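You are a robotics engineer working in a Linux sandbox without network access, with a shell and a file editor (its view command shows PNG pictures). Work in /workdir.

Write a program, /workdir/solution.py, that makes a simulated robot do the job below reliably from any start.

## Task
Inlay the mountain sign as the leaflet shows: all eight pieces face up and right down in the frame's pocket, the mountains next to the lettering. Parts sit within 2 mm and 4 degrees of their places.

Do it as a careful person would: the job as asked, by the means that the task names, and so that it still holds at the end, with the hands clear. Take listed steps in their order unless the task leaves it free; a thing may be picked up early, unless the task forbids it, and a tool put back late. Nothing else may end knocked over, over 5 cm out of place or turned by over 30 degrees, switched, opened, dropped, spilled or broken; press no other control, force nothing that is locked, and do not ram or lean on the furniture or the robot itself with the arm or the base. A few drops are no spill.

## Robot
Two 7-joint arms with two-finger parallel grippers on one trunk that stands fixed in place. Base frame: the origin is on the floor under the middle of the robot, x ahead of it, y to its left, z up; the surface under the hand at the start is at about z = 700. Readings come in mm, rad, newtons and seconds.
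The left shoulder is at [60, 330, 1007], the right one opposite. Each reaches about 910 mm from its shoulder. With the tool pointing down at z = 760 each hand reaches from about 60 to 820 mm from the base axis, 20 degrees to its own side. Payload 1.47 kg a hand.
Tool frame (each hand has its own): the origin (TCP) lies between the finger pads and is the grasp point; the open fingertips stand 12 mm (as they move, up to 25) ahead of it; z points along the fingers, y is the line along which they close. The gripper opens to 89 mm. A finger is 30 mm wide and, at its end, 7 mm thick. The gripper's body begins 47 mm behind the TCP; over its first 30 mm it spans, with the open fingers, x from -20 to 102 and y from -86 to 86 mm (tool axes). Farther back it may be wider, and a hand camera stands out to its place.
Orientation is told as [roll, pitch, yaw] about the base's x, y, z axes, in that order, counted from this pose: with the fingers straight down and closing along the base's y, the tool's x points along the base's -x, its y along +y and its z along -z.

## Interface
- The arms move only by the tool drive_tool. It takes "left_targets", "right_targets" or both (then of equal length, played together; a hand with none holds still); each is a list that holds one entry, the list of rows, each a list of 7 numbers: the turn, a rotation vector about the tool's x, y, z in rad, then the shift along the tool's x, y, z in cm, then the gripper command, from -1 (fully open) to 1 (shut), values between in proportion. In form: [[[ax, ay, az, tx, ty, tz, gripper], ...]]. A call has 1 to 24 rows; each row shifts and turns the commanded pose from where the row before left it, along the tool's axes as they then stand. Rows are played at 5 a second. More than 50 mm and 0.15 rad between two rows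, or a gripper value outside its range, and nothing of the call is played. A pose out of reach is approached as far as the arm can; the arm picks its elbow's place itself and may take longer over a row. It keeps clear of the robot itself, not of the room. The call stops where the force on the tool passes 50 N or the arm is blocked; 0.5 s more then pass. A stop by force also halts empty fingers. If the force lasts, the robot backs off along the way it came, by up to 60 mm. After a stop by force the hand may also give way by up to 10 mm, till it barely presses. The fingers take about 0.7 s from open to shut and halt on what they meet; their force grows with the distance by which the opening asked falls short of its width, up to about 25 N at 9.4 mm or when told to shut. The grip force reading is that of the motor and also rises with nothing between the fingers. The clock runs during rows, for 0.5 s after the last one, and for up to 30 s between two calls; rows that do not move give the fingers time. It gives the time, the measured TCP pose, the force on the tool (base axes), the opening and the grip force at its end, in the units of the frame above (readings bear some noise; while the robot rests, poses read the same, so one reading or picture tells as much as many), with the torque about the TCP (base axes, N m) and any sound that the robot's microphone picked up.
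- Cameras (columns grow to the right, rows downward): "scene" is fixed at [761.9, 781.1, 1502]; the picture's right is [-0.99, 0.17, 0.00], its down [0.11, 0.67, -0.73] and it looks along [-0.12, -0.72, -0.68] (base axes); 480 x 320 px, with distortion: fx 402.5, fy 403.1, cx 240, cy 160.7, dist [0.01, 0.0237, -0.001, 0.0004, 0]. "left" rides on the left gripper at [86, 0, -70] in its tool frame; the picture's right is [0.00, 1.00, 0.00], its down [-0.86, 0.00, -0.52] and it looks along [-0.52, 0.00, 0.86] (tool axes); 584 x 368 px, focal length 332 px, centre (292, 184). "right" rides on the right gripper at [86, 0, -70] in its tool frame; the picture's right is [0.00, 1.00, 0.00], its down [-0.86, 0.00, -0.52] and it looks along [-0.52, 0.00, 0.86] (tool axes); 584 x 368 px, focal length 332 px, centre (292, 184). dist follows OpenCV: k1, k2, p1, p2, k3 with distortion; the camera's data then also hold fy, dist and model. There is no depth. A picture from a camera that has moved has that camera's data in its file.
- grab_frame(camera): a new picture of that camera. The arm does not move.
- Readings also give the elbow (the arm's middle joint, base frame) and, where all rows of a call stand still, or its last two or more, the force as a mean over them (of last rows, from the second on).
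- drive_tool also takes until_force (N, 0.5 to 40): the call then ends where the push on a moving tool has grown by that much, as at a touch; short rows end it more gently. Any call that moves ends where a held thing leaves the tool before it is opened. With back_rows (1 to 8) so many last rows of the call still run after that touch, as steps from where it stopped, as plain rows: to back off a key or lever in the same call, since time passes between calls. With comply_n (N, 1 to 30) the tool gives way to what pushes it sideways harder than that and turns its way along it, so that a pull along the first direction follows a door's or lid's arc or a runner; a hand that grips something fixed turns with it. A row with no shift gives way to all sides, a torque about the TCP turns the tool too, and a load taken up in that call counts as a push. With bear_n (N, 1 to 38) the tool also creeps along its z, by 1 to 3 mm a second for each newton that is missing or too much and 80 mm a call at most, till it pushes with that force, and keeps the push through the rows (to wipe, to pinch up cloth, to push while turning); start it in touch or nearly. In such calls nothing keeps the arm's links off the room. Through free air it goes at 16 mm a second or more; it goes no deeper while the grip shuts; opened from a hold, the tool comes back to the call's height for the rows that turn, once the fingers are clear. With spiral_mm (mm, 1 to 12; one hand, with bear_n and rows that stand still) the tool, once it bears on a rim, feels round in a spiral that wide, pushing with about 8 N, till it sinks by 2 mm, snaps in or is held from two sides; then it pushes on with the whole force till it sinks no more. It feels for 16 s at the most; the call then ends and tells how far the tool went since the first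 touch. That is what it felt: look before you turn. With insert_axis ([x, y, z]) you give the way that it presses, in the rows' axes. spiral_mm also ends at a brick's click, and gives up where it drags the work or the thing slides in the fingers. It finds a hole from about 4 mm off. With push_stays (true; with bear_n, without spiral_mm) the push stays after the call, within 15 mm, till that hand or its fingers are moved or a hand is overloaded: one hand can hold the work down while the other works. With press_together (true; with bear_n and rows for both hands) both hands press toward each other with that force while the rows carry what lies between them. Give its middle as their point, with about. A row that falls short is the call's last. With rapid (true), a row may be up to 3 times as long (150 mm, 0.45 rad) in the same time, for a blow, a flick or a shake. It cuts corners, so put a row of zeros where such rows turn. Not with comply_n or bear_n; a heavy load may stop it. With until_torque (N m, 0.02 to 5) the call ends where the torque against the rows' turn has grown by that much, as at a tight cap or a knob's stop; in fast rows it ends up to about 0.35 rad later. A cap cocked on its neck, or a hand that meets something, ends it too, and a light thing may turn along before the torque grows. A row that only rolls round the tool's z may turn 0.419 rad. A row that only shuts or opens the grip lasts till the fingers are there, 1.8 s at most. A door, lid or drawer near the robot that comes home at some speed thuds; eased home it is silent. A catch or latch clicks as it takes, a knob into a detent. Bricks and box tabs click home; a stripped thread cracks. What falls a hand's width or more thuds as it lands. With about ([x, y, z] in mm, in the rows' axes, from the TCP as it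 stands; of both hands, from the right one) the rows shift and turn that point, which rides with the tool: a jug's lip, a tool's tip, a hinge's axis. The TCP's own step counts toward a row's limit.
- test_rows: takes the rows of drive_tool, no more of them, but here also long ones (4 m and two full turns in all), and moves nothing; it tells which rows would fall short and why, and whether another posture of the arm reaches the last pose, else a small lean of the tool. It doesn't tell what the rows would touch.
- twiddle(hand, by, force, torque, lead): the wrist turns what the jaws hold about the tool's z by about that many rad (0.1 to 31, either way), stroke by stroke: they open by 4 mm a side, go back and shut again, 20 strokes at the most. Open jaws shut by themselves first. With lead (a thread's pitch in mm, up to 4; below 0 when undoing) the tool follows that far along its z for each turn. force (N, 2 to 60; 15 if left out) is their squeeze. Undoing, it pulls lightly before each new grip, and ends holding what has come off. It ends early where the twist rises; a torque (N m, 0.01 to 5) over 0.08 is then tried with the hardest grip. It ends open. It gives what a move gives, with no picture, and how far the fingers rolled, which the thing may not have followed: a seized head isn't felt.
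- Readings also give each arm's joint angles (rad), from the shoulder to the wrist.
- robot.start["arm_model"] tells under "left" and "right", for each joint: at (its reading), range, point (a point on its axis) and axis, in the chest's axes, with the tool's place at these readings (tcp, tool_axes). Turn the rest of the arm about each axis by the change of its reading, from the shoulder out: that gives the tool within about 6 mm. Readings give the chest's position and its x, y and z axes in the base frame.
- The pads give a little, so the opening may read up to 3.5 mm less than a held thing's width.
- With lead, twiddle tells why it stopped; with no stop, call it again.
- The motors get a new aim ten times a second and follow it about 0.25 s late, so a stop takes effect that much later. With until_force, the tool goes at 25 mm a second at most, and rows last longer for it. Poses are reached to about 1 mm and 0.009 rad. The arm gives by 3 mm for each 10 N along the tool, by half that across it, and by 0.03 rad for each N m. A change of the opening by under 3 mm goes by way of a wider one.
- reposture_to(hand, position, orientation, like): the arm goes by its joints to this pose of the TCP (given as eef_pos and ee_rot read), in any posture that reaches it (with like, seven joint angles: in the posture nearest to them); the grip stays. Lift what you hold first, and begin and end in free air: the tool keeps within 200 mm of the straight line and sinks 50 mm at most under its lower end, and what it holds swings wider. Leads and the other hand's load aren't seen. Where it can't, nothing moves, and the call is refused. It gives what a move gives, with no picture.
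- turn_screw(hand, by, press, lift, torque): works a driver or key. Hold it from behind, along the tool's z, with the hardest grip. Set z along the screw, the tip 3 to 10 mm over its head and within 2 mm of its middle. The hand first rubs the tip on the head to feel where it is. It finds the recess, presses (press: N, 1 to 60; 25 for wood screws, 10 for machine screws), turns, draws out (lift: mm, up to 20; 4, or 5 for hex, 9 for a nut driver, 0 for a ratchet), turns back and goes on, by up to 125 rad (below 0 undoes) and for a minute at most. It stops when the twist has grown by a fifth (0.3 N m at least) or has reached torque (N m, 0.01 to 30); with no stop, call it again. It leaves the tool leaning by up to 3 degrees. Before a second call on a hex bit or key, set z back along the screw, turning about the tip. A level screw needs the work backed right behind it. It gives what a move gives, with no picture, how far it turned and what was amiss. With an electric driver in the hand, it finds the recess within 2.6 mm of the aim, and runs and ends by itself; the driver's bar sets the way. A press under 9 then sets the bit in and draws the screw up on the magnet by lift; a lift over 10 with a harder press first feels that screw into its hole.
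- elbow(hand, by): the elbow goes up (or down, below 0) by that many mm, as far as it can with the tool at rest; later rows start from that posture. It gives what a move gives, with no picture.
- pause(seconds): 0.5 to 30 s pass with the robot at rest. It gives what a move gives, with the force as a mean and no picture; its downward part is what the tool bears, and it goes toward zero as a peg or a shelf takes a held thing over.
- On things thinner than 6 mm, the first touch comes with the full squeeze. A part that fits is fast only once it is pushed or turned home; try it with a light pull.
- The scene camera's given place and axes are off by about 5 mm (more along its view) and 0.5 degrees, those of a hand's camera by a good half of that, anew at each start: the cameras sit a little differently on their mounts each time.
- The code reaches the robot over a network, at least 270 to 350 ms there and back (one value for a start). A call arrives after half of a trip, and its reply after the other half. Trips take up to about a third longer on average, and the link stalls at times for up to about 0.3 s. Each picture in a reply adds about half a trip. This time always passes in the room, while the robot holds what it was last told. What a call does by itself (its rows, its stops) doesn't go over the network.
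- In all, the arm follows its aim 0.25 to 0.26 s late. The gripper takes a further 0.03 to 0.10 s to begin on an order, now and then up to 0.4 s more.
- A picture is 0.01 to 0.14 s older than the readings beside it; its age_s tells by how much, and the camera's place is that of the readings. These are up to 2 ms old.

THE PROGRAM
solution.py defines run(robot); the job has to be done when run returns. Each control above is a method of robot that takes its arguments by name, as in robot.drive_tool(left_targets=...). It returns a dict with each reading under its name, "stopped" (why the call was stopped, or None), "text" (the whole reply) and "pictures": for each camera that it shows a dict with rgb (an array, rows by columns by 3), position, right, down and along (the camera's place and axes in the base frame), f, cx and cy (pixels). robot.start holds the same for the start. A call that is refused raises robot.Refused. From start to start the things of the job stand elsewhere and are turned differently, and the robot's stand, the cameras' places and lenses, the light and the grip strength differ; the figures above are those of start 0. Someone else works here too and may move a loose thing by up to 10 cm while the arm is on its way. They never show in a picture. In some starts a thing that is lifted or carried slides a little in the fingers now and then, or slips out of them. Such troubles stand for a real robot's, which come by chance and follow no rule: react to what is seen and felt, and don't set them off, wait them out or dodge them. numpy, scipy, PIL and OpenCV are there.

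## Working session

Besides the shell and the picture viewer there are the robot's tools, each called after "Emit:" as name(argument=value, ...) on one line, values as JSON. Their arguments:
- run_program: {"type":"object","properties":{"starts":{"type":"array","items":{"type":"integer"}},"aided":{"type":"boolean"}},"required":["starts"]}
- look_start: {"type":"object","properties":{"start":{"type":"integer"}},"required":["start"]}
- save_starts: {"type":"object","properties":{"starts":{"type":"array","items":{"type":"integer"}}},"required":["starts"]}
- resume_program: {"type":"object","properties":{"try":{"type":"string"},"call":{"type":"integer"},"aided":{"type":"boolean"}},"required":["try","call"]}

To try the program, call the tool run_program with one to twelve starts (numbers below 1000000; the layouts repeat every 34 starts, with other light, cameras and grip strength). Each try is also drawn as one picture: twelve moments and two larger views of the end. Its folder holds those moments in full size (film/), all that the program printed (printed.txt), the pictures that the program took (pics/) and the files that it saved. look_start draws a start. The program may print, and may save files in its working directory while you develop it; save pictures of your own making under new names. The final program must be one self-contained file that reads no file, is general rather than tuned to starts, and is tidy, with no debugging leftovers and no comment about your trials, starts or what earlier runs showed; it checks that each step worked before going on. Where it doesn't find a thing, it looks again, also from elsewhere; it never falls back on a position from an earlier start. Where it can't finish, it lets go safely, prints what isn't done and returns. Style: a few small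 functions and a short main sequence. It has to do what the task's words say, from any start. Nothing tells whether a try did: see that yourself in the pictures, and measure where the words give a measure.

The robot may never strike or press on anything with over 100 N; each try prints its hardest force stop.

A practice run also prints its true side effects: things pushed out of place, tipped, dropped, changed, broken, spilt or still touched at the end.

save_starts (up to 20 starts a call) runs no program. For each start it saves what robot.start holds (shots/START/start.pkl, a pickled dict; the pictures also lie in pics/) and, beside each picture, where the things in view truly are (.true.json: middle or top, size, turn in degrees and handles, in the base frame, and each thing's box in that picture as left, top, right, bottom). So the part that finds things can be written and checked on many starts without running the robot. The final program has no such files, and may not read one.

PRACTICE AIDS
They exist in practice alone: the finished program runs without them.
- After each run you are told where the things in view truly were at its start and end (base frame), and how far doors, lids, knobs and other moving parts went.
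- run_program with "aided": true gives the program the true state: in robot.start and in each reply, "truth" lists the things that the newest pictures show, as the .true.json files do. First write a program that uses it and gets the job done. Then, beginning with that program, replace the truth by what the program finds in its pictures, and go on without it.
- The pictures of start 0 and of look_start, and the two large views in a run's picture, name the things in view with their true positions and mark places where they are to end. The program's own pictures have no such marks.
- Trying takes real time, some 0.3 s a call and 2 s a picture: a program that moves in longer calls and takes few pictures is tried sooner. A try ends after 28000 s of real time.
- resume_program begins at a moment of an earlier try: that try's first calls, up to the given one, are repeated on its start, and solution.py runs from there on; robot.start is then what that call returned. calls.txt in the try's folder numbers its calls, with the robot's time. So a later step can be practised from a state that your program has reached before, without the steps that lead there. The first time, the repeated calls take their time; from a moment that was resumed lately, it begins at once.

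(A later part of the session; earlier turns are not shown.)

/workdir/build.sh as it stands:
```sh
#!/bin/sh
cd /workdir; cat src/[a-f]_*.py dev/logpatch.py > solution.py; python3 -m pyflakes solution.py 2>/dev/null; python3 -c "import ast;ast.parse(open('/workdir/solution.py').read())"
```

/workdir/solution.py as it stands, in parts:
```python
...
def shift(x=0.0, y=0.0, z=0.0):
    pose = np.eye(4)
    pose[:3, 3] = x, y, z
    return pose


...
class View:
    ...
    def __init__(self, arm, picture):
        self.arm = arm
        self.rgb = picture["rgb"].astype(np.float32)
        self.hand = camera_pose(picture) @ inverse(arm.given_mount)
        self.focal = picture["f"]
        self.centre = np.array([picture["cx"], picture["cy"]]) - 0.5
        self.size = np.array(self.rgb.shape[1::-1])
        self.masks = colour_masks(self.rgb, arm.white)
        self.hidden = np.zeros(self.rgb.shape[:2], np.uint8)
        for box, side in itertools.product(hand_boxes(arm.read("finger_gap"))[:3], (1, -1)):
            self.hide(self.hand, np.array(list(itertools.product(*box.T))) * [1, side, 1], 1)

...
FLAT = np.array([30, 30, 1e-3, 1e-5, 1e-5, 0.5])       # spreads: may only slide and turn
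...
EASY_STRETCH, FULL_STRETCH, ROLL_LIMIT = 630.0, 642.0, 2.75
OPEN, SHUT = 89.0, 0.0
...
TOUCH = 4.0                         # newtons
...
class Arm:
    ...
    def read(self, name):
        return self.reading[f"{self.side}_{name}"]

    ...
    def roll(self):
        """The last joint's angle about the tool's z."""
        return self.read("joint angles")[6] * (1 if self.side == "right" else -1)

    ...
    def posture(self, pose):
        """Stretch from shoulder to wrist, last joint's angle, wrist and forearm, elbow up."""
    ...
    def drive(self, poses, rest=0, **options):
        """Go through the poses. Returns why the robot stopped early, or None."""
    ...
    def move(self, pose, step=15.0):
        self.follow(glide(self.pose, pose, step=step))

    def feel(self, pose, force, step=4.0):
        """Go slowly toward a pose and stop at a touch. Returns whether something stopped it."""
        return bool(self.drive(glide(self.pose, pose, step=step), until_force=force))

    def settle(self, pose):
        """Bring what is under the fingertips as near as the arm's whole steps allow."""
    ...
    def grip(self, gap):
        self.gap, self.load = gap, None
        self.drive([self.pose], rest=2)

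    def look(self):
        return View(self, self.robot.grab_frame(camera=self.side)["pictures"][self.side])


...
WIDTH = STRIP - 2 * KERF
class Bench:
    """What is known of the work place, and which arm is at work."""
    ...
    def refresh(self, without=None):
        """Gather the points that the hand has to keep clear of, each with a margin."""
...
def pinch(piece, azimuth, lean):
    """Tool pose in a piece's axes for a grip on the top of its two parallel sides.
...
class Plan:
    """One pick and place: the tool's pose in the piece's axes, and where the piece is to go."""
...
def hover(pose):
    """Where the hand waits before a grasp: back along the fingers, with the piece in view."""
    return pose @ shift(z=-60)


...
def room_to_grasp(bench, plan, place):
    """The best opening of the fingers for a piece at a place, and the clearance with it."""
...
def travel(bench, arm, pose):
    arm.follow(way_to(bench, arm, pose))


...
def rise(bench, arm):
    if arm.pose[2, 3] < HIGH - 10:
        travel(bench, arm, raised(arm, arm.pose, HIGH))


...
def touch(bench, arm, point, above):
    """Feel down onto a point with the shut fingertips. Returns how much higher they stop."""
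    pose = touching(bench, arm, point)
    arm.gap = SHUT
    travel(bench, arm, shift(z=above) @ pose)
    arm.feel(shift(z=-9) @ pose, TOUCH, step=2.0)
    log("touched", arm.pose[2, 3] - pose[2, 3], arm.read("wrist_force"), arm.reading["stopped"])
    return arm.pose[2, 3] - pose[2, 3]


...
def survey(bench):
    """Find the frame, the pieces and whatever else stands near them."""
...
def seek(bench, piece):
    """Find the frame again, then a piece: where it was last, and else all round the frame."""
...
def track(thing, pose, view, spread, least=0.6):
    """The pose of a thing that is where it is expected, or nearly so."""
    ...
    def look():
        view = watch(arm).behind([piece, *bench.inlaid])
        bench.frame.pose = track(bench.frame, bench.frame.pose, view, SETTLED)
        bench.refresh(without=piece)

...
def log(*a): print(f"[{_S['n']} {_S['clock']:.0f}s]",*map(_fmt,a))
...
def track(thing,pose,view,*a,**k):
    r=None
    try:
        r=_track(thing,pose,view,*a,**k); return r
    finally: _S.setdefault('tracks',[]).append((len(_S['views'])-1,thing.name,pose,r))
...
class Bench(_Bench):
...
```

View /workdir/dev/b.png

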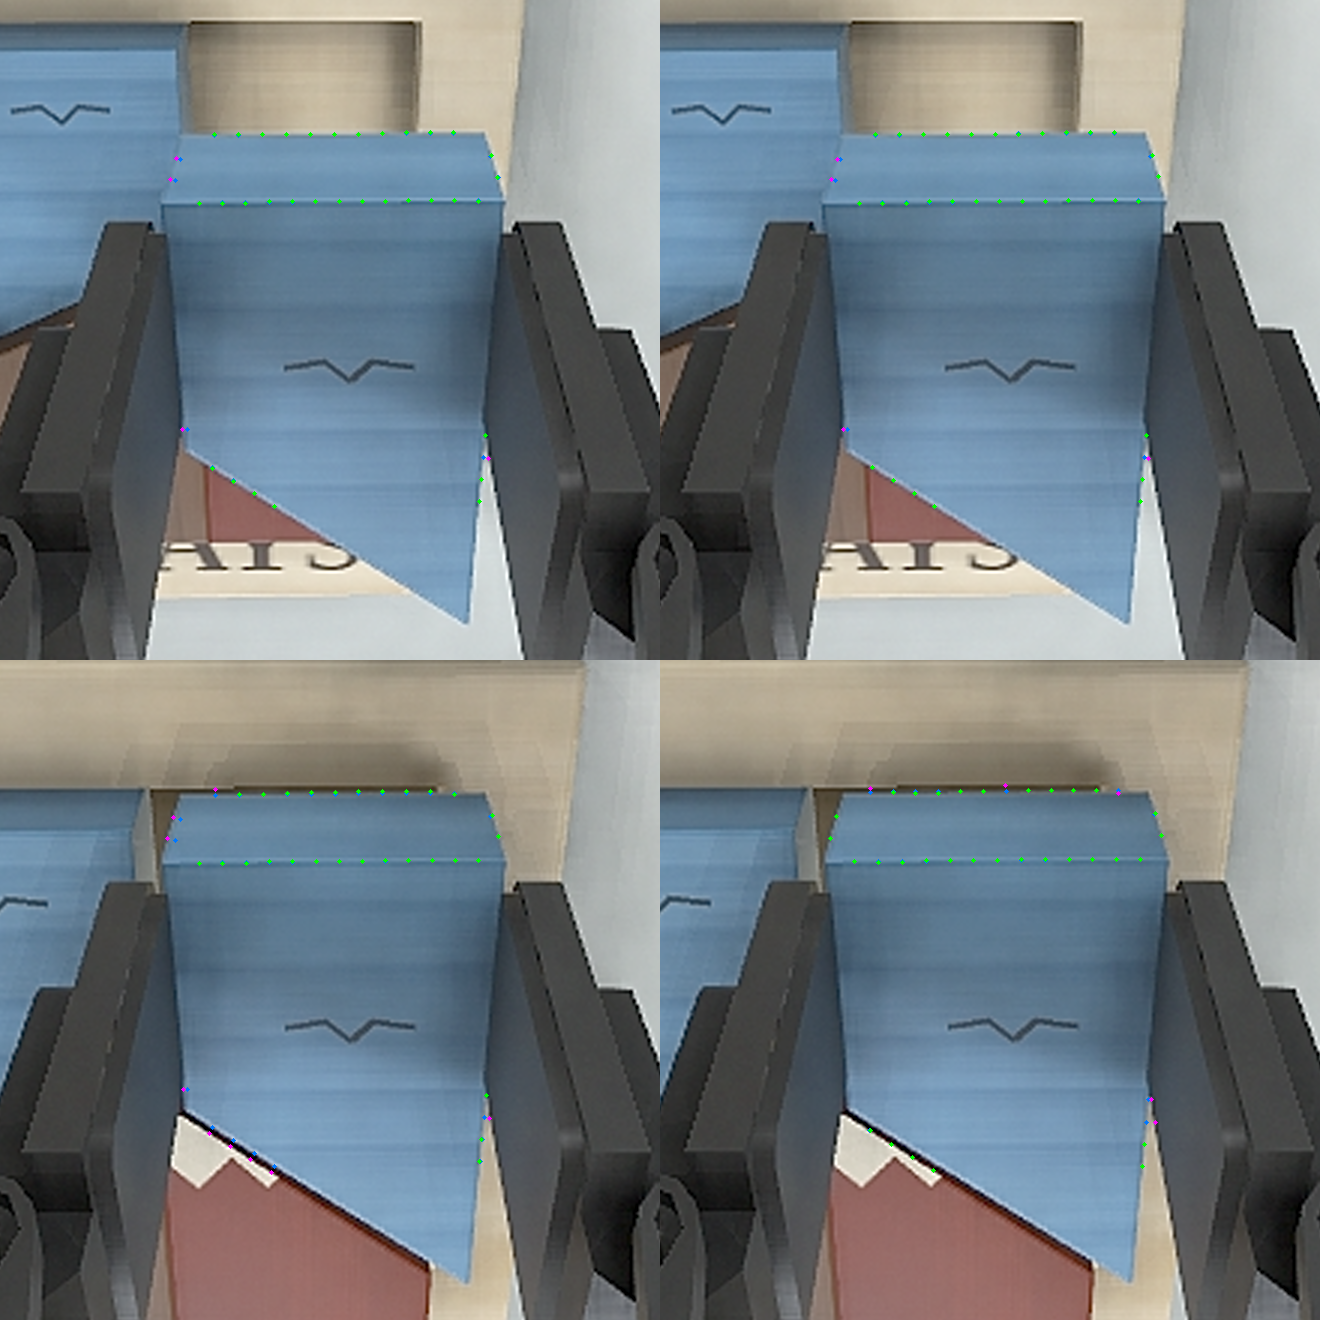

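View /workdir/dev/a.png

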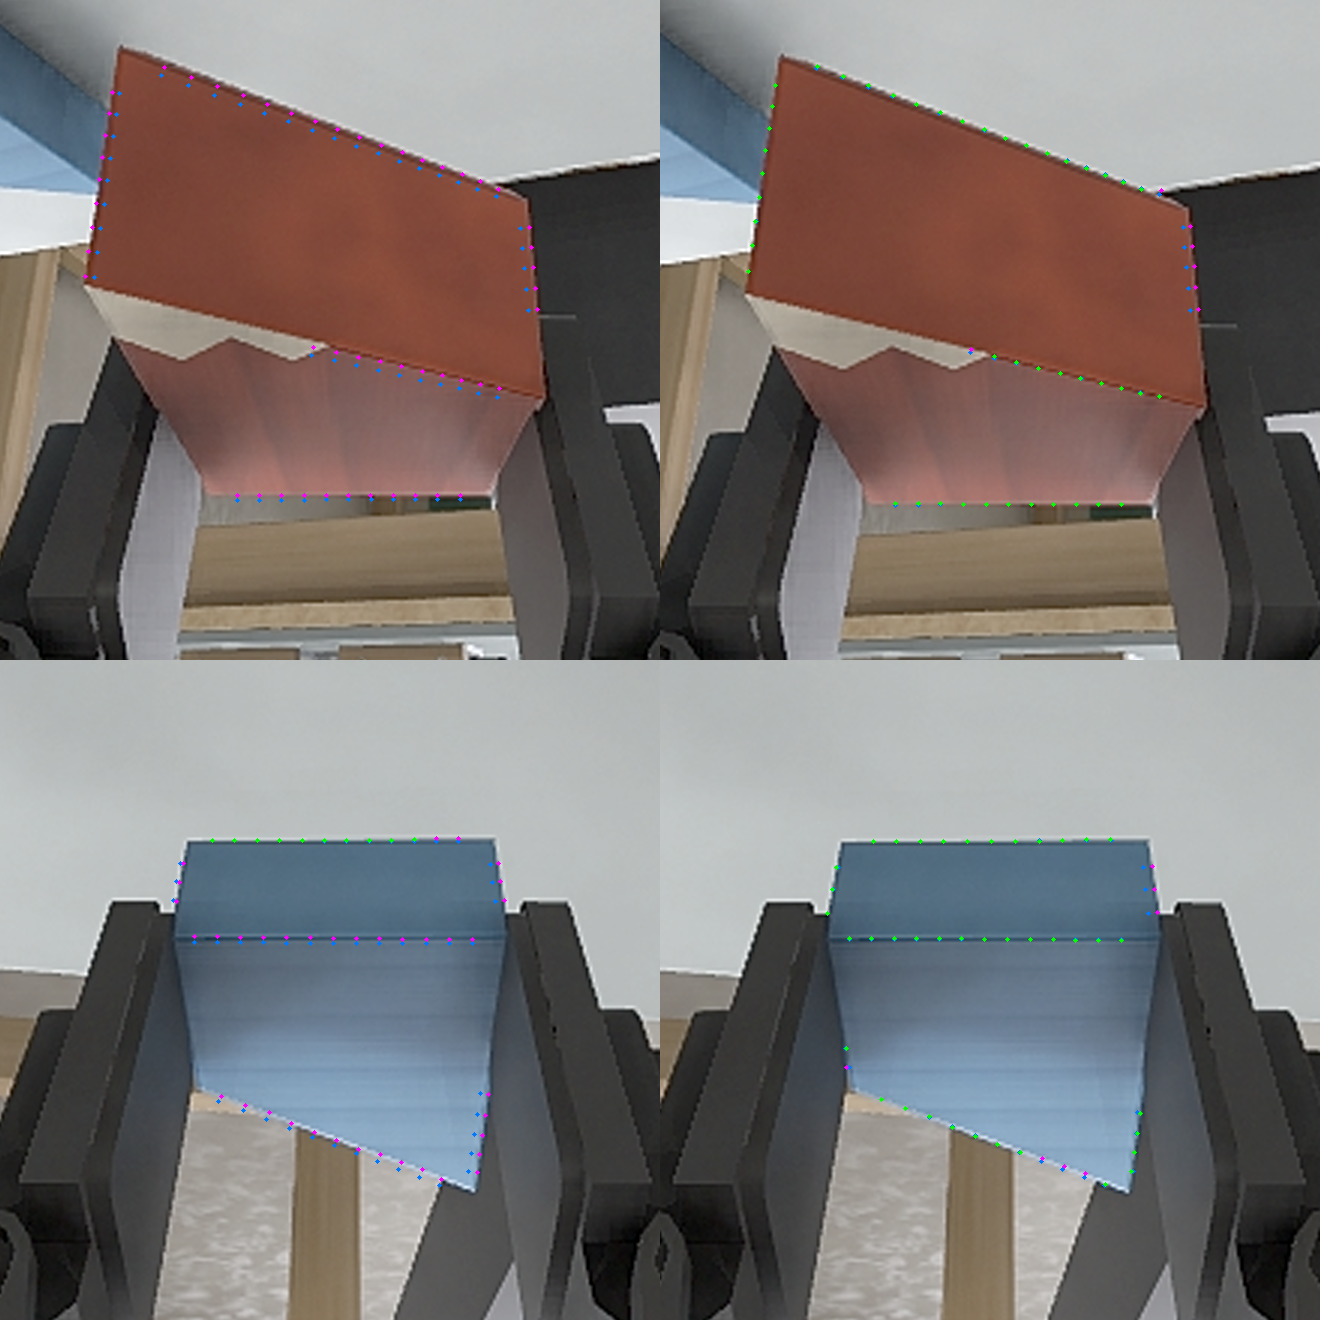

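```bash
cd /workdir && cp -r src dev/src_012 && cat > dev/main_x1.py <<'E'
def joints(arm,tag): log('J',tag,arm.side,np.array(arm.read("joint angles")),np.array(arm.read("elbow")),arm.pose,f'model roll {arm.posture(arm.pose)[1]:.2f}')
def _run(robot):
    global PINCH
    bench=Bench(robot)
    for arm in bench.arms:
        joints(arm,'start')
        arm.reading=robot.elbow(hand=arm.side,by=200); print(arm.reading['text'][:300])
        joints(arm,'elbow')
    _f=Arm.follow
    def f(self,poses):
        _f(self,poses)
        if len(poses)>8:
            joints(self,'moved')
            self.reading=robot.elbow(hand=self.side,by=200)
            joints(self,'elbow')
    Arm.follow=f
    survey(bench)
    Arm.follow=_f
    arm=bench.active
    best=None
    for piece in bench.pieces:
        bench.refresh(without=piece)
        for az in (np.pi/2,-np.pi/2):
            plans=[Plan(arm,pinch(piece,az,np.radians(l)),WIDTH,0,EASY_STRETCH) for l in (0,4,12)]
            fr=min(room_to_grasp(bench,p,piece.pose)[0] for p in plans)
            sc=fr+ 3*piece.sky - abs(arm.posture(piece.pose@plans[0].grasp)[0]-480)/50
            if fr>5 and (best is None or sc>best[0]): best=(sc,piece,az)
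    _,piece,az=best
    log('piece',piece.name)
    for depth,lean in [(d,l) for d in (4.5,3.5,3.0,2.5,2.0,1.5) for l in (0,4,12)]:
        PINCH=depth
        try:
            bench.refresh(without=piece)
            grasp=pinch(piece,az,np.radians(lean))
            arm.gap=57.7
            travel(bench,arm,hover(piece.pose@grasp))
            piece.pose=track(piece,piece.pose,arm.look(),FLAT,0.6)
            pose=piece.pose@grasp
            arm.feel(pose,TOUCH); arm.settle(pose)
            z0=arm.pose[2,3]
            arm.grip(SHUT)
            log('GRIP',depth,lean,'true depth',piece.pose[2,3]+piece.height-arm.lowest,'gap',arm.read('finger_gap'),arm.read('grip_force'),arm.read('wrist_force'),'rose',arm.pose[2,3]-z0)
            p=arm.pose
            arm.look()
            arm.drive([shift(z=5)@p,shift(z=8)@p,shift(6,0,8)@p,shift(0,6,8)@p,shift(-6,0,8)@p,shift(0,0,8)@p],rest=10)
            log('LIFT',arm.read('finger_gap'),arm.read('wrist_force'))
            arm.look()
            arm.drive([shift(z=4)@p,shift(z=1)@p])
            arm.grip(57.7)
            arm.move(hover(pose))
        except Trouble as t:
            print('trouble',t)
            try: seek(bench,piece)
            except Trouble as t: print(t); break
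    joints(arm,'end')
    rise(bench,arm)
    joints(arm,'high')
    w=arm.posture(arm.pose)[2]-arm.shoulder
    s=1 if arm.side=='right' else -1
    for like in ([s*np.arctan2(w[1],w[0]),0,0,2,0,1.2,s*arm.posture(arm.pose)[1]],[s*np.arctan2(w[1],w[0])+1.5,-0.5,-1.3,2,-0.5,1.2,s*arm.posture(arm.pose)[1]],[s*np.arctan2(w[1],w[0]),0,0,2,0,1.2,s*arm.posture(arm.pose)[1]]):
        arm.reading=robot.reposture_to(hand=arm.side,position=list(arm.read('eef_pos')),orientation=list(arm.read('ee_rot')),like=[float(x) for x in like]); print(arm.reading['text'][:300])
        joints(arm,'repost')
E
./build.sh; cat dev/main_x1.py >> solution.py
```

```text
(no output)
```

Emit:
run_program(starts=[17,21])

```text
start 17: the program ran to its end; ended at 524 s after 305 calls; force stops 0; side effects: none; picture: runs/013_start17/film.png
truly, at the start (base frame, mm): maple sign frame middle [647.0, -112.0, 710.0], turned -133.0 degrees; brown mountain piece middle [560.0, -246.0, 712.0], turned -108.0 degrees; blue sky piece middle [455.0, -144.0, 709.0], turned -110.0 degrees; red mountain piece middle [631.0, 91.0, 712.0], turned -145.0 degrees; blue sky piece middle [717.0, 187.0, 709.0], turned -114.0 degrees; brown mountain piece middle [477.0, -29.0, 712.0], turned -121.0 degrees; blue sky piece middle [763.0, 18.0, 709.0], turned -132.0 degrees; red mountain piece middle [851.0, -50.0, 712.0], turned -146.0 degrees; blue sky piece middle [562.0, 0.0, 709.0], turned -146.0 degrees; cast cap lifter middle [816.0, 147.0, 711.0], turned -121.0 degrees
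truly, at the end (base frame, mm): maple sign frame middle [647.0, -112.0, 710.0], turned -133.0 degrees; brown mountain piece middle [560.0, -246.0, 712.0], turned -108.0 degrees; blue sky piece middle [455.0, -144.0, 709.0], turned -110.0 degrees; red mountain piece middle [631.0, 91.0, 712.0], turned -145.0 degrees; blue sky piece middle [717.0, 187.0, 709.0], turned -114.0 degrees; brown mountain piece middle [504.0, 9.0, 712.0], turned -126.0 degrees; blue sky piece middle [763.0, 18.0, 709.0], turned -132.0 degrees; red mountain piece middle [851.0, -50.0, 712.0], turned -146.0 degrees; blue sky piece middle [564.0, 1.0, 709.0], turned -150.0 degrees
lt 0.0,0.0>
[291 490s] found blue sky piece 2 0.92 <721.9 182.1 699.2 yaw -114.7 tilt -0.0,-0.0>
[291 490s] found blue sky piece 1 0.87 <463.5 -145.5 699.2 yaw -109.7 tilt 0.0,0.0>
[291 490s] found brown mountain piece 1 0.85 <549.8 -247.0 699.2 yaw -107.9 tilt -0.0,-0.0>
[291 490s] found brown mountain piece 3 0.84 <499.7 10.7 699.2 yaw -126.5 tilt 0.0,0.0>
[291 490s] found red mountain piece 2 0.80 <627.9 97.2 699.2 yaw -145.5 tilt -0.0,-0.0>
[292 496s]   at right <496.2 14.3 807.1 az -36.3 z 0.16,-0.12> stretch 471 roll -1.57/-1.49
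[293 496s]   track brown mountain piece 3 [0.98] <0.5 -0.2 0.0 yaw 0.2 tilt -0.0,0.0>
[295 503s] GRIP 1.50 12 true depth 0.84 gap 39.20 27.80 [0.30 -1.20 0.50] rose 0.20
[297 508s] LIFT 39.20 [0.00 0.00 0.50]
[301 513s] J end right [ 0.58  0.48  0.17  1.91 -0.41  0.77 -1.48] [ 208.  -227.3 1242.8] <495.6 15.4 807.3 az -36.2 z 0.17,-0.13> model roll -1.56
[302 516s]   at right <495.3 14.6 1030.3 az -36.2 z 0.17,-0.13> stretch 537 roll -1.70/-1.66
[302 516s] J high right [ 0.54  0.24  0.24  1.59 -0.27  1.3  -1.66] [ 155.9 -259.7 1278.2] <495.3 14.6 1030.3 az -36.2 z 0.17,-0.13> model roll -1.70
clock: 517.8
left_eef_pos: [309.6, 345.7, 1040.0]
left_ee_rot: [-0.002, 0.002, 0.525]
left_wrist_force: [0.2, 0.0, -0.3]
left_wrist_torque: [-0.01, 0.06, -0.03]
left_finger_gap: 88.6
left_grip_force: 0.0
left_joint angles: [-0.021, -0.805, -0.03, 2.487, -0.019, 1.461, -2.656]
left_elbow: [-115.0, 32
[303 518s] J repost right [ 0.98  0.24 -0.26  1.6  -0.15  1.28 -1.74] [ 141.1 -240.  1278.2] <495.1 14.6 1030.2 az -36.2 z 0.17,-0.13> model roll -1.70
clock: 521.0
left_eef_pos: [309.6, 345.8, 1040.0]
left_ee_rot: [-0.002, 0.0, 0.525]
left_wrist_force: [0.8, 0.3, 0.8]
left_wrist_torque: [0.0, 0.0, 0.03]
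left_finger_gap: 88.6
left_grip_force: 0.0
left_joint angles: [-0.021, -0.805, -0.03, 2.487, -0.019, 1.461, -2.656]
left_elbow: [-115.0, 326.2, 12
[304 521s] J repost right [ 2.89 -0.62 -1.75  1.54 -0.81  1.54 -1.34] [ 244.3 -323.4 1239.7] <495.3 14.8 1030.3 az -36.2 z 0.17,-0.13> model roll -1.70
clock: 524.2
left_eef_pos: [309.6, 345.7, 1039.9]
left_ee_rot: [-0.002, 0.0, 0.525]
left_wrist_force: [-1.2, -0.1, -1.2]
left_wrist_torque: [-0.04, -0.02, 0.0]
left_finger_gap: 88.6
left_grip_force: 0.1
left_joint angles: [-0.021, -0.806, -0.03, 2.487, -0.019, 1.459, -2.656]
left_elbow: [-115.0, 326
[305 524s] J repost right [ 0.99  0.24 -0.27  1.59 -0.15  1.28 -1.74] [ 139.4 -241.1 1279.6] <495.1 14.9 1030.2 az -36.3 z 0.16,-0.13> model roll -1.70

start 21: the program ran to its end; ended at 532 s after 306 calls; force stops 1, the hardest at 50 N; side effects: none; picture: runs/013_start21/film.png
truly, at the start (base frame, mm): maple sign frame middle [454.0, 284.0, 710.0], turned -89.0 degrees; brown mountain piece middle [409.0, 113.0, 712.0], turned -107.0 degrees; blue sky piece middle [303.0, 108.0, 709.0], turned -79.0 degrees; red mountain piece middle [271.0, 444.0, 712.0], turned -109.0 degrees; blue sky piece middle [280.0, 521.0, 709.0], turned -83.0 degrees; brown mountain piece middle [302.0, 213.0, 712.0], turned -91.0 degrees; blue sky piece middle [362.0, 458.0, 709.0], turned -105.0 degrees; red mountain piece middle [480.0, 428.0, 712.0], turned -77.0 degrees; blue sky piece middle [291.0, 315.0, 709.0], turned -80.0 degrees; cast cap lifter middle [373.0, 581.0, 711.0], turned -76.0 degrees; leaflet middle [559.0, 695.0, 833.0], turned -92.0 degrees; cast cap lifter middle [393.0, 690.0, 711.0], turned -88.0 degrees
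truly, at the end (base frame, mm): maple sign frame middle [454.0, 284.0, 710.0], turned -89.0 degrees; brown mountain piece middle [409.0, 113.0, 712.0], turned -107.0 degrees; blue sky piece middle [320.0, 63.0, 709.0], turned -57.0 degrees; red mountain piece middle [271.0, 444.0, 712.0], turned -109.0 degrees; blue sky piece middle [280.0, 521.0, 709.0], turned -83.0 degrees; brown mountain piece middle [302.0, 213.0, 712.0], turned -91.0 degrees; blue sky piece middle [362.0, 458.0, 709.0], turned -105.0 degrees; red mountain piece middle [480.0, 428.0, 712.0], turned -77.0 degrees; blue sky piece middle [291.0, 315.0, 709.0], turned -80.0 degrees; hose cuff middle [390.0, -725.0, 859.0], turned -90.0 degrees
75s] GRIP 1.50 0 true depth 0.26 gap 0.20 22.60 [-0.80 0.70 7.00] rose 1.70
  STOP stopped in row 3 (left hand): the held thing left the tool; the commanded pose is now the measured one
[274 477s] LIFT 0.20 [-1.30 0.30 -0.80]
[280 484s]   track blue sky piece 1 [0.30 0.91] <17.4 -0.3 0.0 yaw 0.5 tilt 0.0,-0.0>
[283 492s] GRIP 1.50 4 true depth 0.30 gap 0.00 21.60 [1.20 0.20 4.20] rose 1.50
  STOP stopped in row 3 (left hand): the held thing left the tool; the commanded pose is now the measured one
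[285 494s] LIFT 0.00 [0.30 0.30 0.80]
[291 502s]   track blue sky piece 1 [0.40 0.89] <-5.7 -3.4 0.0 yaw 0.8 tilt -0.0,-0.0>
[296 512s] GRIP 1.50 12 true depth 0.75 gap 0.00 22.90 [0.60 -0.20 2.40] rose 0.50
[298 517s] LIFT 0.00 [0.30 -0.10 -0.10]
[302 523s] J end left [0.01 0.03 0.58 2.56 0.33 0.64 1.07] [ 111.2  298.2 1298.6] <347.8 97.8 801.4 az -137.5 z -0.16,-0.14> model roll -1.06
[303 526s]   at left <347.0 98.4 1031.8 az -137.5 z -0.16,-0.14> stretch 407 roll -1.25/-1.08
[303 526s] J high left [-0.03 -0.38  0.49  2.18  0.38  1.4   1.08] [  -6.7  303.6 1295.9] <347.0 98.4 1031.8 az -137.5 z -0.16,-0.14> model roll -1.25
clock: 527.6
left_eef_pos: [347.0, 98.7, 1032.1]
left_ee_rot: [0.002, -0.211, -2.4]
left_wrist_force: [0.4, -0.4, -0.4]
left_wrist_torque: [0.02, 0.01, 0.01]
left_finger_gap: 57.3
left_grip_force: 0.1
left_joint angles: [0.52, -0.333, 0.028, 2.19, 0.216, 1.349, 1.232]
left_elbow: [17.7, 351.8, 1300.
[304 528s] J repost left [ 0.52 -0.33  0.03  2.19  0.22  1.35  1.23] [  17.7  351.8 1300.4] <347.0 98.7 1032.1 az -137.5 z -0.15,-0.14> model roll -1.25
clock: 529.9
left_eef_pos: [346.9, 99.3, 1031.9]
left_ee_rot: [0.002, -0.211, -2.398]
left_wrist_force: [0.0, 0.0, 0.5]
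left_wrist_torque: [0.01, -0.01, -0.01]
left_finger_gap: 57.3
left_grip_force: 0.0
left_joint angles: [1.595, -0.56, -0.84, 2.196, -0.201, 1.342, 1.627]
left_elbow: [103.8, 456.6, 
[305 530s] J repost left [ 1.59 -0.56 -0.84  2.2  -0.2   1.34  1.63] [ 103.8  456.6 1275.3] <346.9 99.3 1031.9 az -137.4 z -0.15,-0.14> model roll -1.25
clock: 532.1
left_eef_pos: [347.1, 99.1, 1031.3]
left_ee_rot: [0.004, -0.213, -2.4]
left_wrist_force: [0.6, 0.2, -0.2]
left_wrist_torque: [0.02, 0.01, 0.01]
left_finger_gap: 57.3
left_grip_force: 0.0
left_joint angles: [0.529, -0.337, 0.019, 2.196, 0.216, 1.344, 1.234]
left_elbow: [19.5, 354.2, 1299
[306 532s] J repost left [ 0.53 -0.34  0.02  2.2   0.22  1.34  1.23] [  19.5  354.2 1299.7] <347.1 99.1 1031.3 az -137.5 z -0.15,-0.15> model roll -1.25
```

```bash
cd /workdir && for s in 17 21; do echo == $s; grep " J \|GRIP\|LIFT\|STOP\|trouble\|calibrated\|touched" runs/013_start$s/printed.txt | cut -c1-175; done
```

```text
== 17
[0 0s] J start left [ 0.15  0.01  0.13  2.1  -0.    1.03 -2.86] [ 112.2  312.  1301.9] <507.0 204.4 943.0 az -0.0 z 0.00,0.00> model roll 2.87
[1 1s] J elbow left [ 0.15  0.01  0.13  2.1  -0.    1.03 -2.86] [ 112.2  312.  1301.9] <507.0 204.3 943.0 az -0.0 z 0.00,0.00> model roll 2.87
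[1 1s] J start right [ 1.87 -0.44 -1.37  2.09 -0.47  1.19 -2.44] [ 144.9 -425.5 1274.4] <486.1 -179.6 966.6 az -0.0 z 0.00,-0.00> model roll -2.80
[2 3s] J elbow right [ 1.3  -0.1  -0.93  2.11 -0.09  1.09 -2.73] [ 100.4 -339.  1302.1] <486.0 -179.5 966.5 az -0.0 z 0.00,-0.00> model roll -2.80
[6 10s] J moved left [-0.03 -0.81 -0.02  2.49 -0.02  1.46 -2.66] [-114.7  327.7 1247. ] <309.4 346.0 1039.8 az 30.1 z 0.00,-0.00> model roll 2.68
[7 11s] J elbow left [-0.03 -0.81 -0.02  2.49 -0.02  1.46 -2.66] [-114.7  327.7 1247. ] <309.6 346.0 1039.8 az 30.1 z 0.00,-0.00> model roll 2.68
[11 18s] J moved right [ 1.57  0.53 -0.46  1.31 -0.38  1.8  -0.98] [  81.5 -141.5 1237.1] <344.7 92.7 1029.7 az -60.0 z 0.34,-0.59> model roll -0.88
[12 19s] J elbow right [ 1.57  0.53 -0.46  1.31 -0.38  1.8  -0.98] [  81.5 -141.5 1237.1] <344.7 92.6 1029.8 az -60.0 z 0.34,-0.59> model roll -0.88
[22 35s] J moved right [ 0.86 -1.06 -1.12  2.38 -0.27  1.04  2.08] [ -61.8 -546.4 1168.9] <442.1 -408.4 1030.6 az 60.0 z 0.34,0.59> model roll 1.25
[23 37s] J elbow right [ 0.07 -0.41 -0.58  2.35  0.57  1.16  1.38] [ -15.5 -362.2 1294.8] <442.5 -408.0 1031.1 az 60.1 z 0.34,0.58> model roll 1.25
[32 47s] J moved right [ 0.37  0.07 -0.22  1.94  0.84  1.16  1.36] [ 133.4 -316.5 1296.3] <543.9 -106.7 1029.0 az 90.0 z -0.00,0.68> model roll 1.39
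[33 48s] J elbow right [ 0.37  0.07 -0.22  1.94  0.84  1.16  1.36] [ 133.4 -316.5 1296.3] <543.7 -106.7 1029.0 az 90.0 z -0.00,0.68> model roll 1.39
[42 58s] J moved right [ 0.44  0.35 -0.15  1.45 -0.25  1.28  1.41] [ 199.4 -273.1 1264.1] <643.0 -208.7 1031.5 az 119.4 z 0.15,-0.25> model roll 1.44
[43 60s] J elbow right [ 0.44  0.35 -0.15  1.45 -0.25  1.28  1.41] [ 199.4 -273.1 1264.1] <642.9 -208.7 1031.7 az 119.4 z 0.15,-0.25> model roll 1.44
[61 80s] J moved right [ 0.74  0.39 -0.04  1.36 -0.28  1.45  1.79] [ 179.6 -221.6 1256.2] <541.0 -7.9 1031.7 az 120.1 z 0.15,-0.25> model roll 1.79
[62 80s] J elbow right [ 0.74  0.39 -0.04  1.36 -0.28  1.45  1.79] [ 179.6 -221.6 1256.2] <541.1 -8.0 1031.8 az 120.1 z 0.15,-0.25> model roll 1.79
[71 92s] J moved right [ 0.47 -0.01 -0.5   2.12  0.81  0.5   1.97] [ 113.  -332.9 1298.9] <641.6 -308.8 1028.6 az 29.8 z 0.59,0.34> model roll 2.04
[72 93s] J elbow right [ 0.47 -0.01 -0.5   2.12  0.81  0.5   1.97] [ 109.7 -333.1 1298.4] <641.5 -308.6 1028.7 az 29.8 z 0.59,0.34> model roll 2.04
[81 118s] J moved right [ 0.6   0.56 -0.26  1.64 -0.04  0.83  0.94] [ 231.4 -228.8 1226.3] <650.8 -120.3 861.8 az 149.9 z 0.17,-0.10> model roll 1.04
[82 119s] J elbow right [ 0.6   0.56 -0.26  1.64 -0.04  0.83  0.94] [ 231.4 -228.8 1226.3] <650.8 -120.4 861.9 az 149.8 z 0.17,-0.10> model roll 1.04
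[85 123s] J moved right [ 0.47  0.57 -0.31  1.64  0.38  0.96  1.56] [ 241.7 -254.  1227. ] <642.6 -172.8 850.9 az 90.0 z -0.00,0.15> model roll 1.68
[86 124s] J elbow right [ 0.47  0.57 -0.31  1.64  0.38  0.96  1.56] [ 241.7 -254.  1227. ] <642.5 -172.7 850.9 az 90.0 z -0.00,0.15> model roll 1.68
[92 135s] touched -1.13 [-0.60 0.00 1.10] stopped in row 15 (right hand): the force on the tool changed by as mu
[93 137s] calibrated right 0.91 <-2.8 1.5 4.1 yaw -0.1 tilt 0.2,0.0> <645.8 -112.1 699.2 yaw -133.1 tilt 0.0,-0.0>
[99 169s] GRIP 4.50 0 true depth 4.43 gap 39.60 27.20 [0.30 0.20 0.10] rose 0.10
[101 174s] LIFT 39.60 [-0.10 -0.50 -0.50]
[109 188s] GRIP 4.50 4 true depth 2.60 gap 39.40 27.10 [0.70 -0.30 2.90] rose 1.40
  STOP stopped in row 9 (right hand): the held thing left the tool; the commanded pose is now the measured one
[111 191s] LIFT 0.10 [0.50 -0.20 1.00]
trouble the brown mountain piece 3 is not where it was
[134 231s] GRIP 3.50 0 true depth 2.98 gap 39.80 28.00 [-0.90 0.10 0.20] rose 0.00
[136 235s] LIFT 39.80 [0.10 0.00 -1.00]
[145 250s] GRIP 3.50 4 true depth 2.38 gap 39.50 27.50 [-0.20 0.60 2.50] rose 0.60
[147 255s] LIFT 39.50 [-0.10 -0.30 -0.10]
[158 272s] GRIP 3.50 12 true depth 3.01 gap 39.60 27.70 [0.50 0.00 -0.10] rose 0.30
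[160 276s] LIFT 39.60 [-0.30 0.30 -0.70]
[168 291s] GRIP 3.00 0 true depth 2.58 gap 39.50 27.80 [-0.40 0.90 -0.40] rose -0.20
[170 295s] LIFT 39.50 [0.30 0.40 -0.10]
[180 311s] GRIP 3.00 4 true depth 2.52 gap 39.70 27.40 [0.10 0.20 2.40] rose 0.90
[182 316s] LIFT 39.70 [-0.60 0.10 -0.20]
[191 330s] GRIP 3.00 12 true depth 2.41 gap 39.70 27.80 [-0.10 -0.40 0.10] rose 0.10
[193 335s] LIFT 39.70 [0.90 -0.20 0.80]
[202 351s] GRIP 2.50 0 true depth 2.94 gap 39.60 28.10 [0.50 -0.70 -0.10] rose 0.00
[204 355s] LIFT 39.60 [0.10 0.00 0.30]
[213 370s] GRIP 2.50 4 true depth 0.01 gap 0.00 22.10 [0.30 0.20 5.40] rose 2.30
  STOP stopped in row 3 (right hand): the held thing left the tool; the commanded pose is now the measured one
[215 372s] LIFT 0.00 [0.00 0.00 0.40]
[225 388s] GRIP 2.50 12 true depth 1.60 gap 39.80 27.30 [0.10 -0.50 0.10] rose 0.40
[227 393s] LIFT 39.80 [0.20 1.10 -1.10]
[235 408s] GRIP 2.00 0 true depth -0.26 gap 0.10 21.90 [-0.20 0.30 4.20] rose 2.50
  STOP stopped in row 3 (right hand): the held thing left the tool; the commanded pose is now the measured one
[237 410s] LIFT 0.10 [-0.10 0.30 -0.10]
[246 425s] GRIP 2.00 4 true depth -0.01 gap 0.00 22.20 [0.00 -0.60 3.90] rose 2.00
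  STOP stopped in row 3 (right hand): the held thing left the tool; the commanded pose is now the measured one
[248 427s] LIFT 0.00 [0.20 0.30 -0.30]
[259 444s] GRIP 2.00 12 true depth 1.68 gap 39.70 27.80 [-1.20 1.00 0.40] rose 0.30
[261 448s] LIFT 39.70 [-0.30 0.50 -0.50]
[271 465s] GRIP 1.50 0 true depth 0.01 gap 0.10 21.90 [0.30 -0.30 6.00] rose 2.10
  STOP stopped in row 3 (right hand): the held thing left the tool; the commanded pose is now the measured one
[273 467s] LIFT 0.10 [0.00 -0.40 0.90]
trouble the brown mountain piece 3 is not where it was
[295 503s] GRIP 1.50 12 true depth 0.84 gap 39.20 27.80 [0.30 -1.20 0.50] rose 0.20
[297 508s] LIFT 39.20 [0.00 0.00 0.50]
[301 513s] J end right [ 0.58  0.48  0.17  1.91 -0.41  0.77 -1.48] [ 208.  -227.3 1242.8] <495.6 15.4 807.3 az -36.2 z 0.17,-0.13> model roll -1.56
[302 516s] J high right [ 0.54  0.24  0.24  1.59 -0.27  1.3  -1.66] [ 155.9 -259.7 1278.2] <495.3 14.6 1030.3 az -36.2 z 0.17,-0.13> model roll -1.70
[303 518s] J repost right [ 0.98  0.24 -0.26  1.6  -0.15  1.28 -1.74] [ 141.1 -240.  1278.2] <495.1 14.6 1030.2 az -36.2 z 0.17,-0.13> model roll -1.70
[304 521s] J repost right [ 2.89 -0.62 -1.75  1.54 -0.81  1.54 -1.34] [ 244.3 -323.4 1239.7] <495.3 14.8 1030.3 az -36.2 z 0.17,-0.13> model roll -1.70
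[305 524s] J repost right [ 0.99  0.24 -0.27  1.59 -0.15  1.28 -1.74] [ 139.4 -241.1 1279.6] <495.1 14.9 1030.2 az -36.3 z 0.16,-0.13> model roll -1.70
== 21
[0 0s] J start left [-0.67 -0.48  0.32  2.23  0.15  1.37  2.72] [  -2.7  260.  1290. ] <393.4 424.5 1049.9 az -0.0 z 0.00,0.00> model roll -2.87
[1 1s] J elbow left [-0.67 -0.48  0.32  2.23  0.15  1.37  2.72] [  -2.7  260.  1290. ] <393.3 424.5 1050.0 az -0.0 z 0.00,0.00> model roll -2.87
[1 1s] J start right [ 0.54  0.21  0.2   1.72 -0.04  1.23 -2.39] [ 150.5 -265.4 1284.7] <462.4 22.2 993.1 az -0.0 z 0.00,0.00> model roll -2.42
[2 2s] J elbow right [ 0.54  0.21  0.2   1.72 -0.04  1.23 -2.39] [ 150.5 -265.4 1284.7] <462.4 22.3 993.1 az -0.0 z 0.00,0.00> model roll -2.42
[6 10s] J moved right [ 0.16 -0.81 -0.15  2.48 -0.11  1.47 -2.2 ] [-110.9 -370.8 1249.2] <310.8 -345.9 1039.9 az -49.8 z 0.00,0.00> model roll -2.34
[7 11s] J elbow right [ 0.16 -0.81 -0.15  2.48 -0.11  1.47 -2.2 ] [-110.9 -370.8 1249.2] <310.9 -345.8 1039.9 az -49.8 z 0.00,0.00> model roll -2.34
[10 16s] J moved left [-0.58 -0.15  0.12  2.08 -0.28  1.1   1.22] [  69.6  330.6 1302.2] <452.7 581.9 1029.1 az -89.9 z 0.00,0.29> model roll -1.23
[11 18s] J elbow left [-0.58 -0.15  0.12  2.08 -0.28  1.1   1.22] [  69.6  330.6 1302.2] <452.6 581.9 1029.2 az -89.9 z 0.00,0.29> model roll -1.23
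[20 28s] J moved left [-0.65 -0.07 -0.43  2.03  0.59  1.62  0.9 ] [  70.2  361.6 1306.5] <352.0 582.5 1030.6 az -60.7 z 0.34,-0.59> model roll -0.91
[21 29s] J elbow left [-0.65 -0.07 -0.43  2.03  0.59  1.61  0.9 ] [  70.2  361.6 1306.5] <352.0 582.4 1030.6 az -60.7 z 0.34,-0.59> model roll -0.91
[30 40s] J moved left [-0.43  0.07 -0.26  1.82  0.28  1.96  0.36] [ 119.8  376.3 1295.6] <352.5 482.0 1031.2 az -119.9 z -0.34,-0.59> model roll -0.39
[31 41s] J elbow left [-0.43  0.07 -0.26  1.82  0.28  1.96  0.36] [ 117.9  370.5 1296.7] <352.4 482.0 1031.1 az -119.9 z -0.34,-0.59> model roll -0.39
[40 54s] J moved left [ 0.42  0.3   0.7   1.54 -0.38  1.78 -0.44] [ 159.6  250.2 1272.8] <351.6 -18.2 1029.9 az 89.7 z -0.00,0.44> model roll 0.57
[41 55s] J elbow left [ 0.42  0.3   0.7   1.54 -0.38  1.78 -0.44] [ 159.3  251.2 1275.6] <351.5 -18.0 1029.9 az 89.8 z -0.00,0.44> model roll 0.57
[59 76s] J moved left [ 0.03 -0.26  0.76  2.23 -0.67  1.   -1.49] [  21.4  293.7 1296.9] <454.0 82.3 1031.1 az 29.7 z 0.59,0.34> model roll 1.39
[60 77s] J elbow left [ 0.03 -0.26  0.76  2.23 -0.67  1.   -1.49] [  21.4  293.7 1296.9] <453.9 82.2 1031.2 az 29.7 z 0.59,0.34> model roll 1.39
[69 88s] J moved left [ 0.09 -0.29 -0.12  2.19  0.28  1.26 -1.68] [  23.1  339.1 1303.7] <451.3 280.3 1029.6 az 90.0 z 0.00,-0.30> model roll 1.69
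[70 89s] J elbow left [ 0.09 -0.29 -0.12  2.19  0.28  1.26 -1.68] [  23.1  339.1 1303.7] <451.2 280.3 1029.5 az 90.0 z 0.00,-0.30> model roll 1.69
[82 118s] J moved left [ 0.15 -0.21  0.14  2.66 -0.18  0.62 -1.92] [  47.4  321.5 1306.7] <412.7 244.0 849.6 az 45.1 z 0.11,0.11> model roll 1.90
[83 119s] J elbow left [ 0.15 -0.21  0.14  2.66 -0.18  0.62 -1.92] [  51.7  324.1 1303.1] <412.7 244.1 849.6 az 45.1 z 0.11,0.11> model roll 1.90
[89 130s] touched -0.40 [-0.10 -0.20 -0.80] stopped in row 14 (left hand): the force on the tool changed by as muc
[90 132s] calibrated left 0.91 <1.4 -1.9 0.4 yaw -0.1 tilt -0.1,-0.2> <452.5 283.8 699.4 yaw -88.9 tilt 0.0,-0.0>
[96 162s] GRIP 4.50 0 true depth 4.80 gap 39.40 27.90 [0.60 0.80 0.30] rose 0.00
[98 167s] LIFT 39.40 [-0.20 0.30 0.20]
[109 185s] GRIP 4.50 4 true depth 4.48 gap 39.80 27.60 [-1.00 -0.20 0.50] rose 0.00
[111 189s] LIFT 39.80 [0.40 0.70 -0.80]
[122 207s] GRIP 4.50 12 true depth 3.89 gap 39.60 27.90 [-0.50 1.00 -0.50] rose 0.10
[124 211s] LIFT 39.60 [-0.70 -0.20 -0.90]
[133 227s] GRIP 3.50 0 true depth 3.57 gap 39.60 28.00 [0.10 -0.60 -1.20] rose 0.40
[135 232s] LIFT 39.60 [-0.20 0.60 -0.50]
[143 246s] GRIP 3.50 4 true depth 2.52 gap 39.40 27.80 [0.00 0.40 -0.40] rose 0.50
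  STOP stopped in row 5 (left hand): the held thing left the tool; the commanded pose is now the measured one
[145 248s] LIFT 0.10 [0.20 0.30 0.30]
[154 265s] GRIP 3.50 12 true depth 3.18 gap 39.60 27.70 [-0.40 0.80 0.20] rose 0.00
[156 269s] LIFT 39.60 [-0.30 0.20 0.40]
[167 288s] GRIP 3.00 0 true depth 3.24 gap 39.70 27.70 [-0.10 -0.20 0.80] rose 0.20
[169 292s] LIFT 39.70 [0.40 0.50 -0.80]
  STOP stopped in row 2 (left hand): the force on the tool passed its limit at 50 N (the readings are from after the stop); the commanded pose is now the measured one
[177 306s] GRIP 3.00 4 true depth -0.17 gap 0.00 22.40 [0.20 0.00 -0.50] rose 4.20
[179 311s] LIFT 0.00 [-0.60 -0.10 -0.50]
[189 328s] GRIP 3.00 12 true depth 2.64 gap 39.60 28.00 [0.10 0.10 -0.30] rose -0.20
[191 332s] LIFT 39.60 [0.90 -1.10 0.20]
[200 349s] GRIP 2.50 0 true depth -0.06 gap 0.00 22.10 [-1.70 0.80 8.60] rose 2.30
  STOP stopped in row 3 (left hand): the held thing left the tool; the commanded pose is now the measured one
[202 351s] LIFT 0.00 [-0.30 -0.70 0.70]
trouble the blue sky piece 1 is not where it was
[226 393s] GRIP 2.50 12 true depth 2.18 gap 39.50 27.50 [0.40 0.00 1.00] rose 0.30
[228 397s] LIFT 39.50 [-0.60 0.20 0.40]
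[237 413s] GRIP 2.00 0 true depth 1.90 gap 39.70 27.40 [-0.20 0.30 0.60] rose 0.20
[239 418s] LIFT 39.70 [-0.20 -0.20 -0.20]
[249 435s] GRIP 2.00 4 true depth 0.20 gap 0.10 22.20 [0.70 -0.30 7.00] rose 2.60
  STOP stopped in row 3 (left hand): the held thing left the tool; the commanded pose is now the measured one
[251 437s] LIFT 0.10 [1.00 -0.10 -0.20]
  STOP stopped in row 3 (left hand): the held thing left the tool; the commanded pose is now the measured one
[261 453s] GRIP 2.00 12 true depth 0.33 gap 0.20 22.30 [-0.40 -0.20 0.40] rose 1.50
[263 458s] LIFT 0.20 [0.20 -0.60 0.40]
[272 475s] GRIP 1.50 0 true depth 0.26 gap 0.20 22.60 [-0.80 0.70 7.00] rose 1.70
  STOP stopped in row 3 (left hand): the held thing left the tool; the commanded pose is now the measured one
[274 477s] LIFT 0.20 [-1.30 0.30 -0.80]
[283 492s] GRIP 1.50 4 true depth 0.30 gap 0.00 21.60 [1.20 0.20 4.20] rose 1.50
  STOP stopped in row 3 (left hand): the held thing left the tool; the commanded pose is now the measured one
[285 494s] LIFT 0.00 [0.30 0.30 0.80]
[296 512s] GRIP 1.50 12 true depth 0.75 gap 0.00 22.90 [0.60 -0.20 2.40] rose 0.50
[298 517s] LIFT 0.00 [0.30 -0.10 -0.10]
[302 523s] J end left [0.01 0.03 0.58 2.56 0.33 0.64 1.07] [ 111.2  298.2 1298.6] <347.8 97.8 801.4 az -137.5 z -0.16,-0.14> model roll -1.06
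[303 526s] J high left [-0.03 -0.38  0.49  2.18  0.38  1.4   1.08] [  -6.7  303.6 1295.9] <347.0 98.4 1031.8 az -137.5 z -0.16,-0.14> model roll -1.25
[304 528s] J repost left [ 0.52 -0.33  0.03  2.19  0.22  1.35  1.23] [  17.7  351.8 1300.4] <347.0 98.7 1032.1 az -137.5 z -0.15,-0.14> model roll -1.25
[305 530s] J repost left [ 1.59 -0.56 -0.84  2.2  -0.2   1.34  1.63] [ 103.8  456.6 1275.3] <346.9 99.3 1031.9 az -137.4 z -0.15,-0.14> model roll -1.25
[306 532s] J repost left [ 0.53 -0.34  0.02  2.2   0.22  1.34  1.23] [  19.5  354.2 1299.7] <347.1 99.1 1031.3 az -137.5 z -0.15,-0.15> model roll -1.25
```

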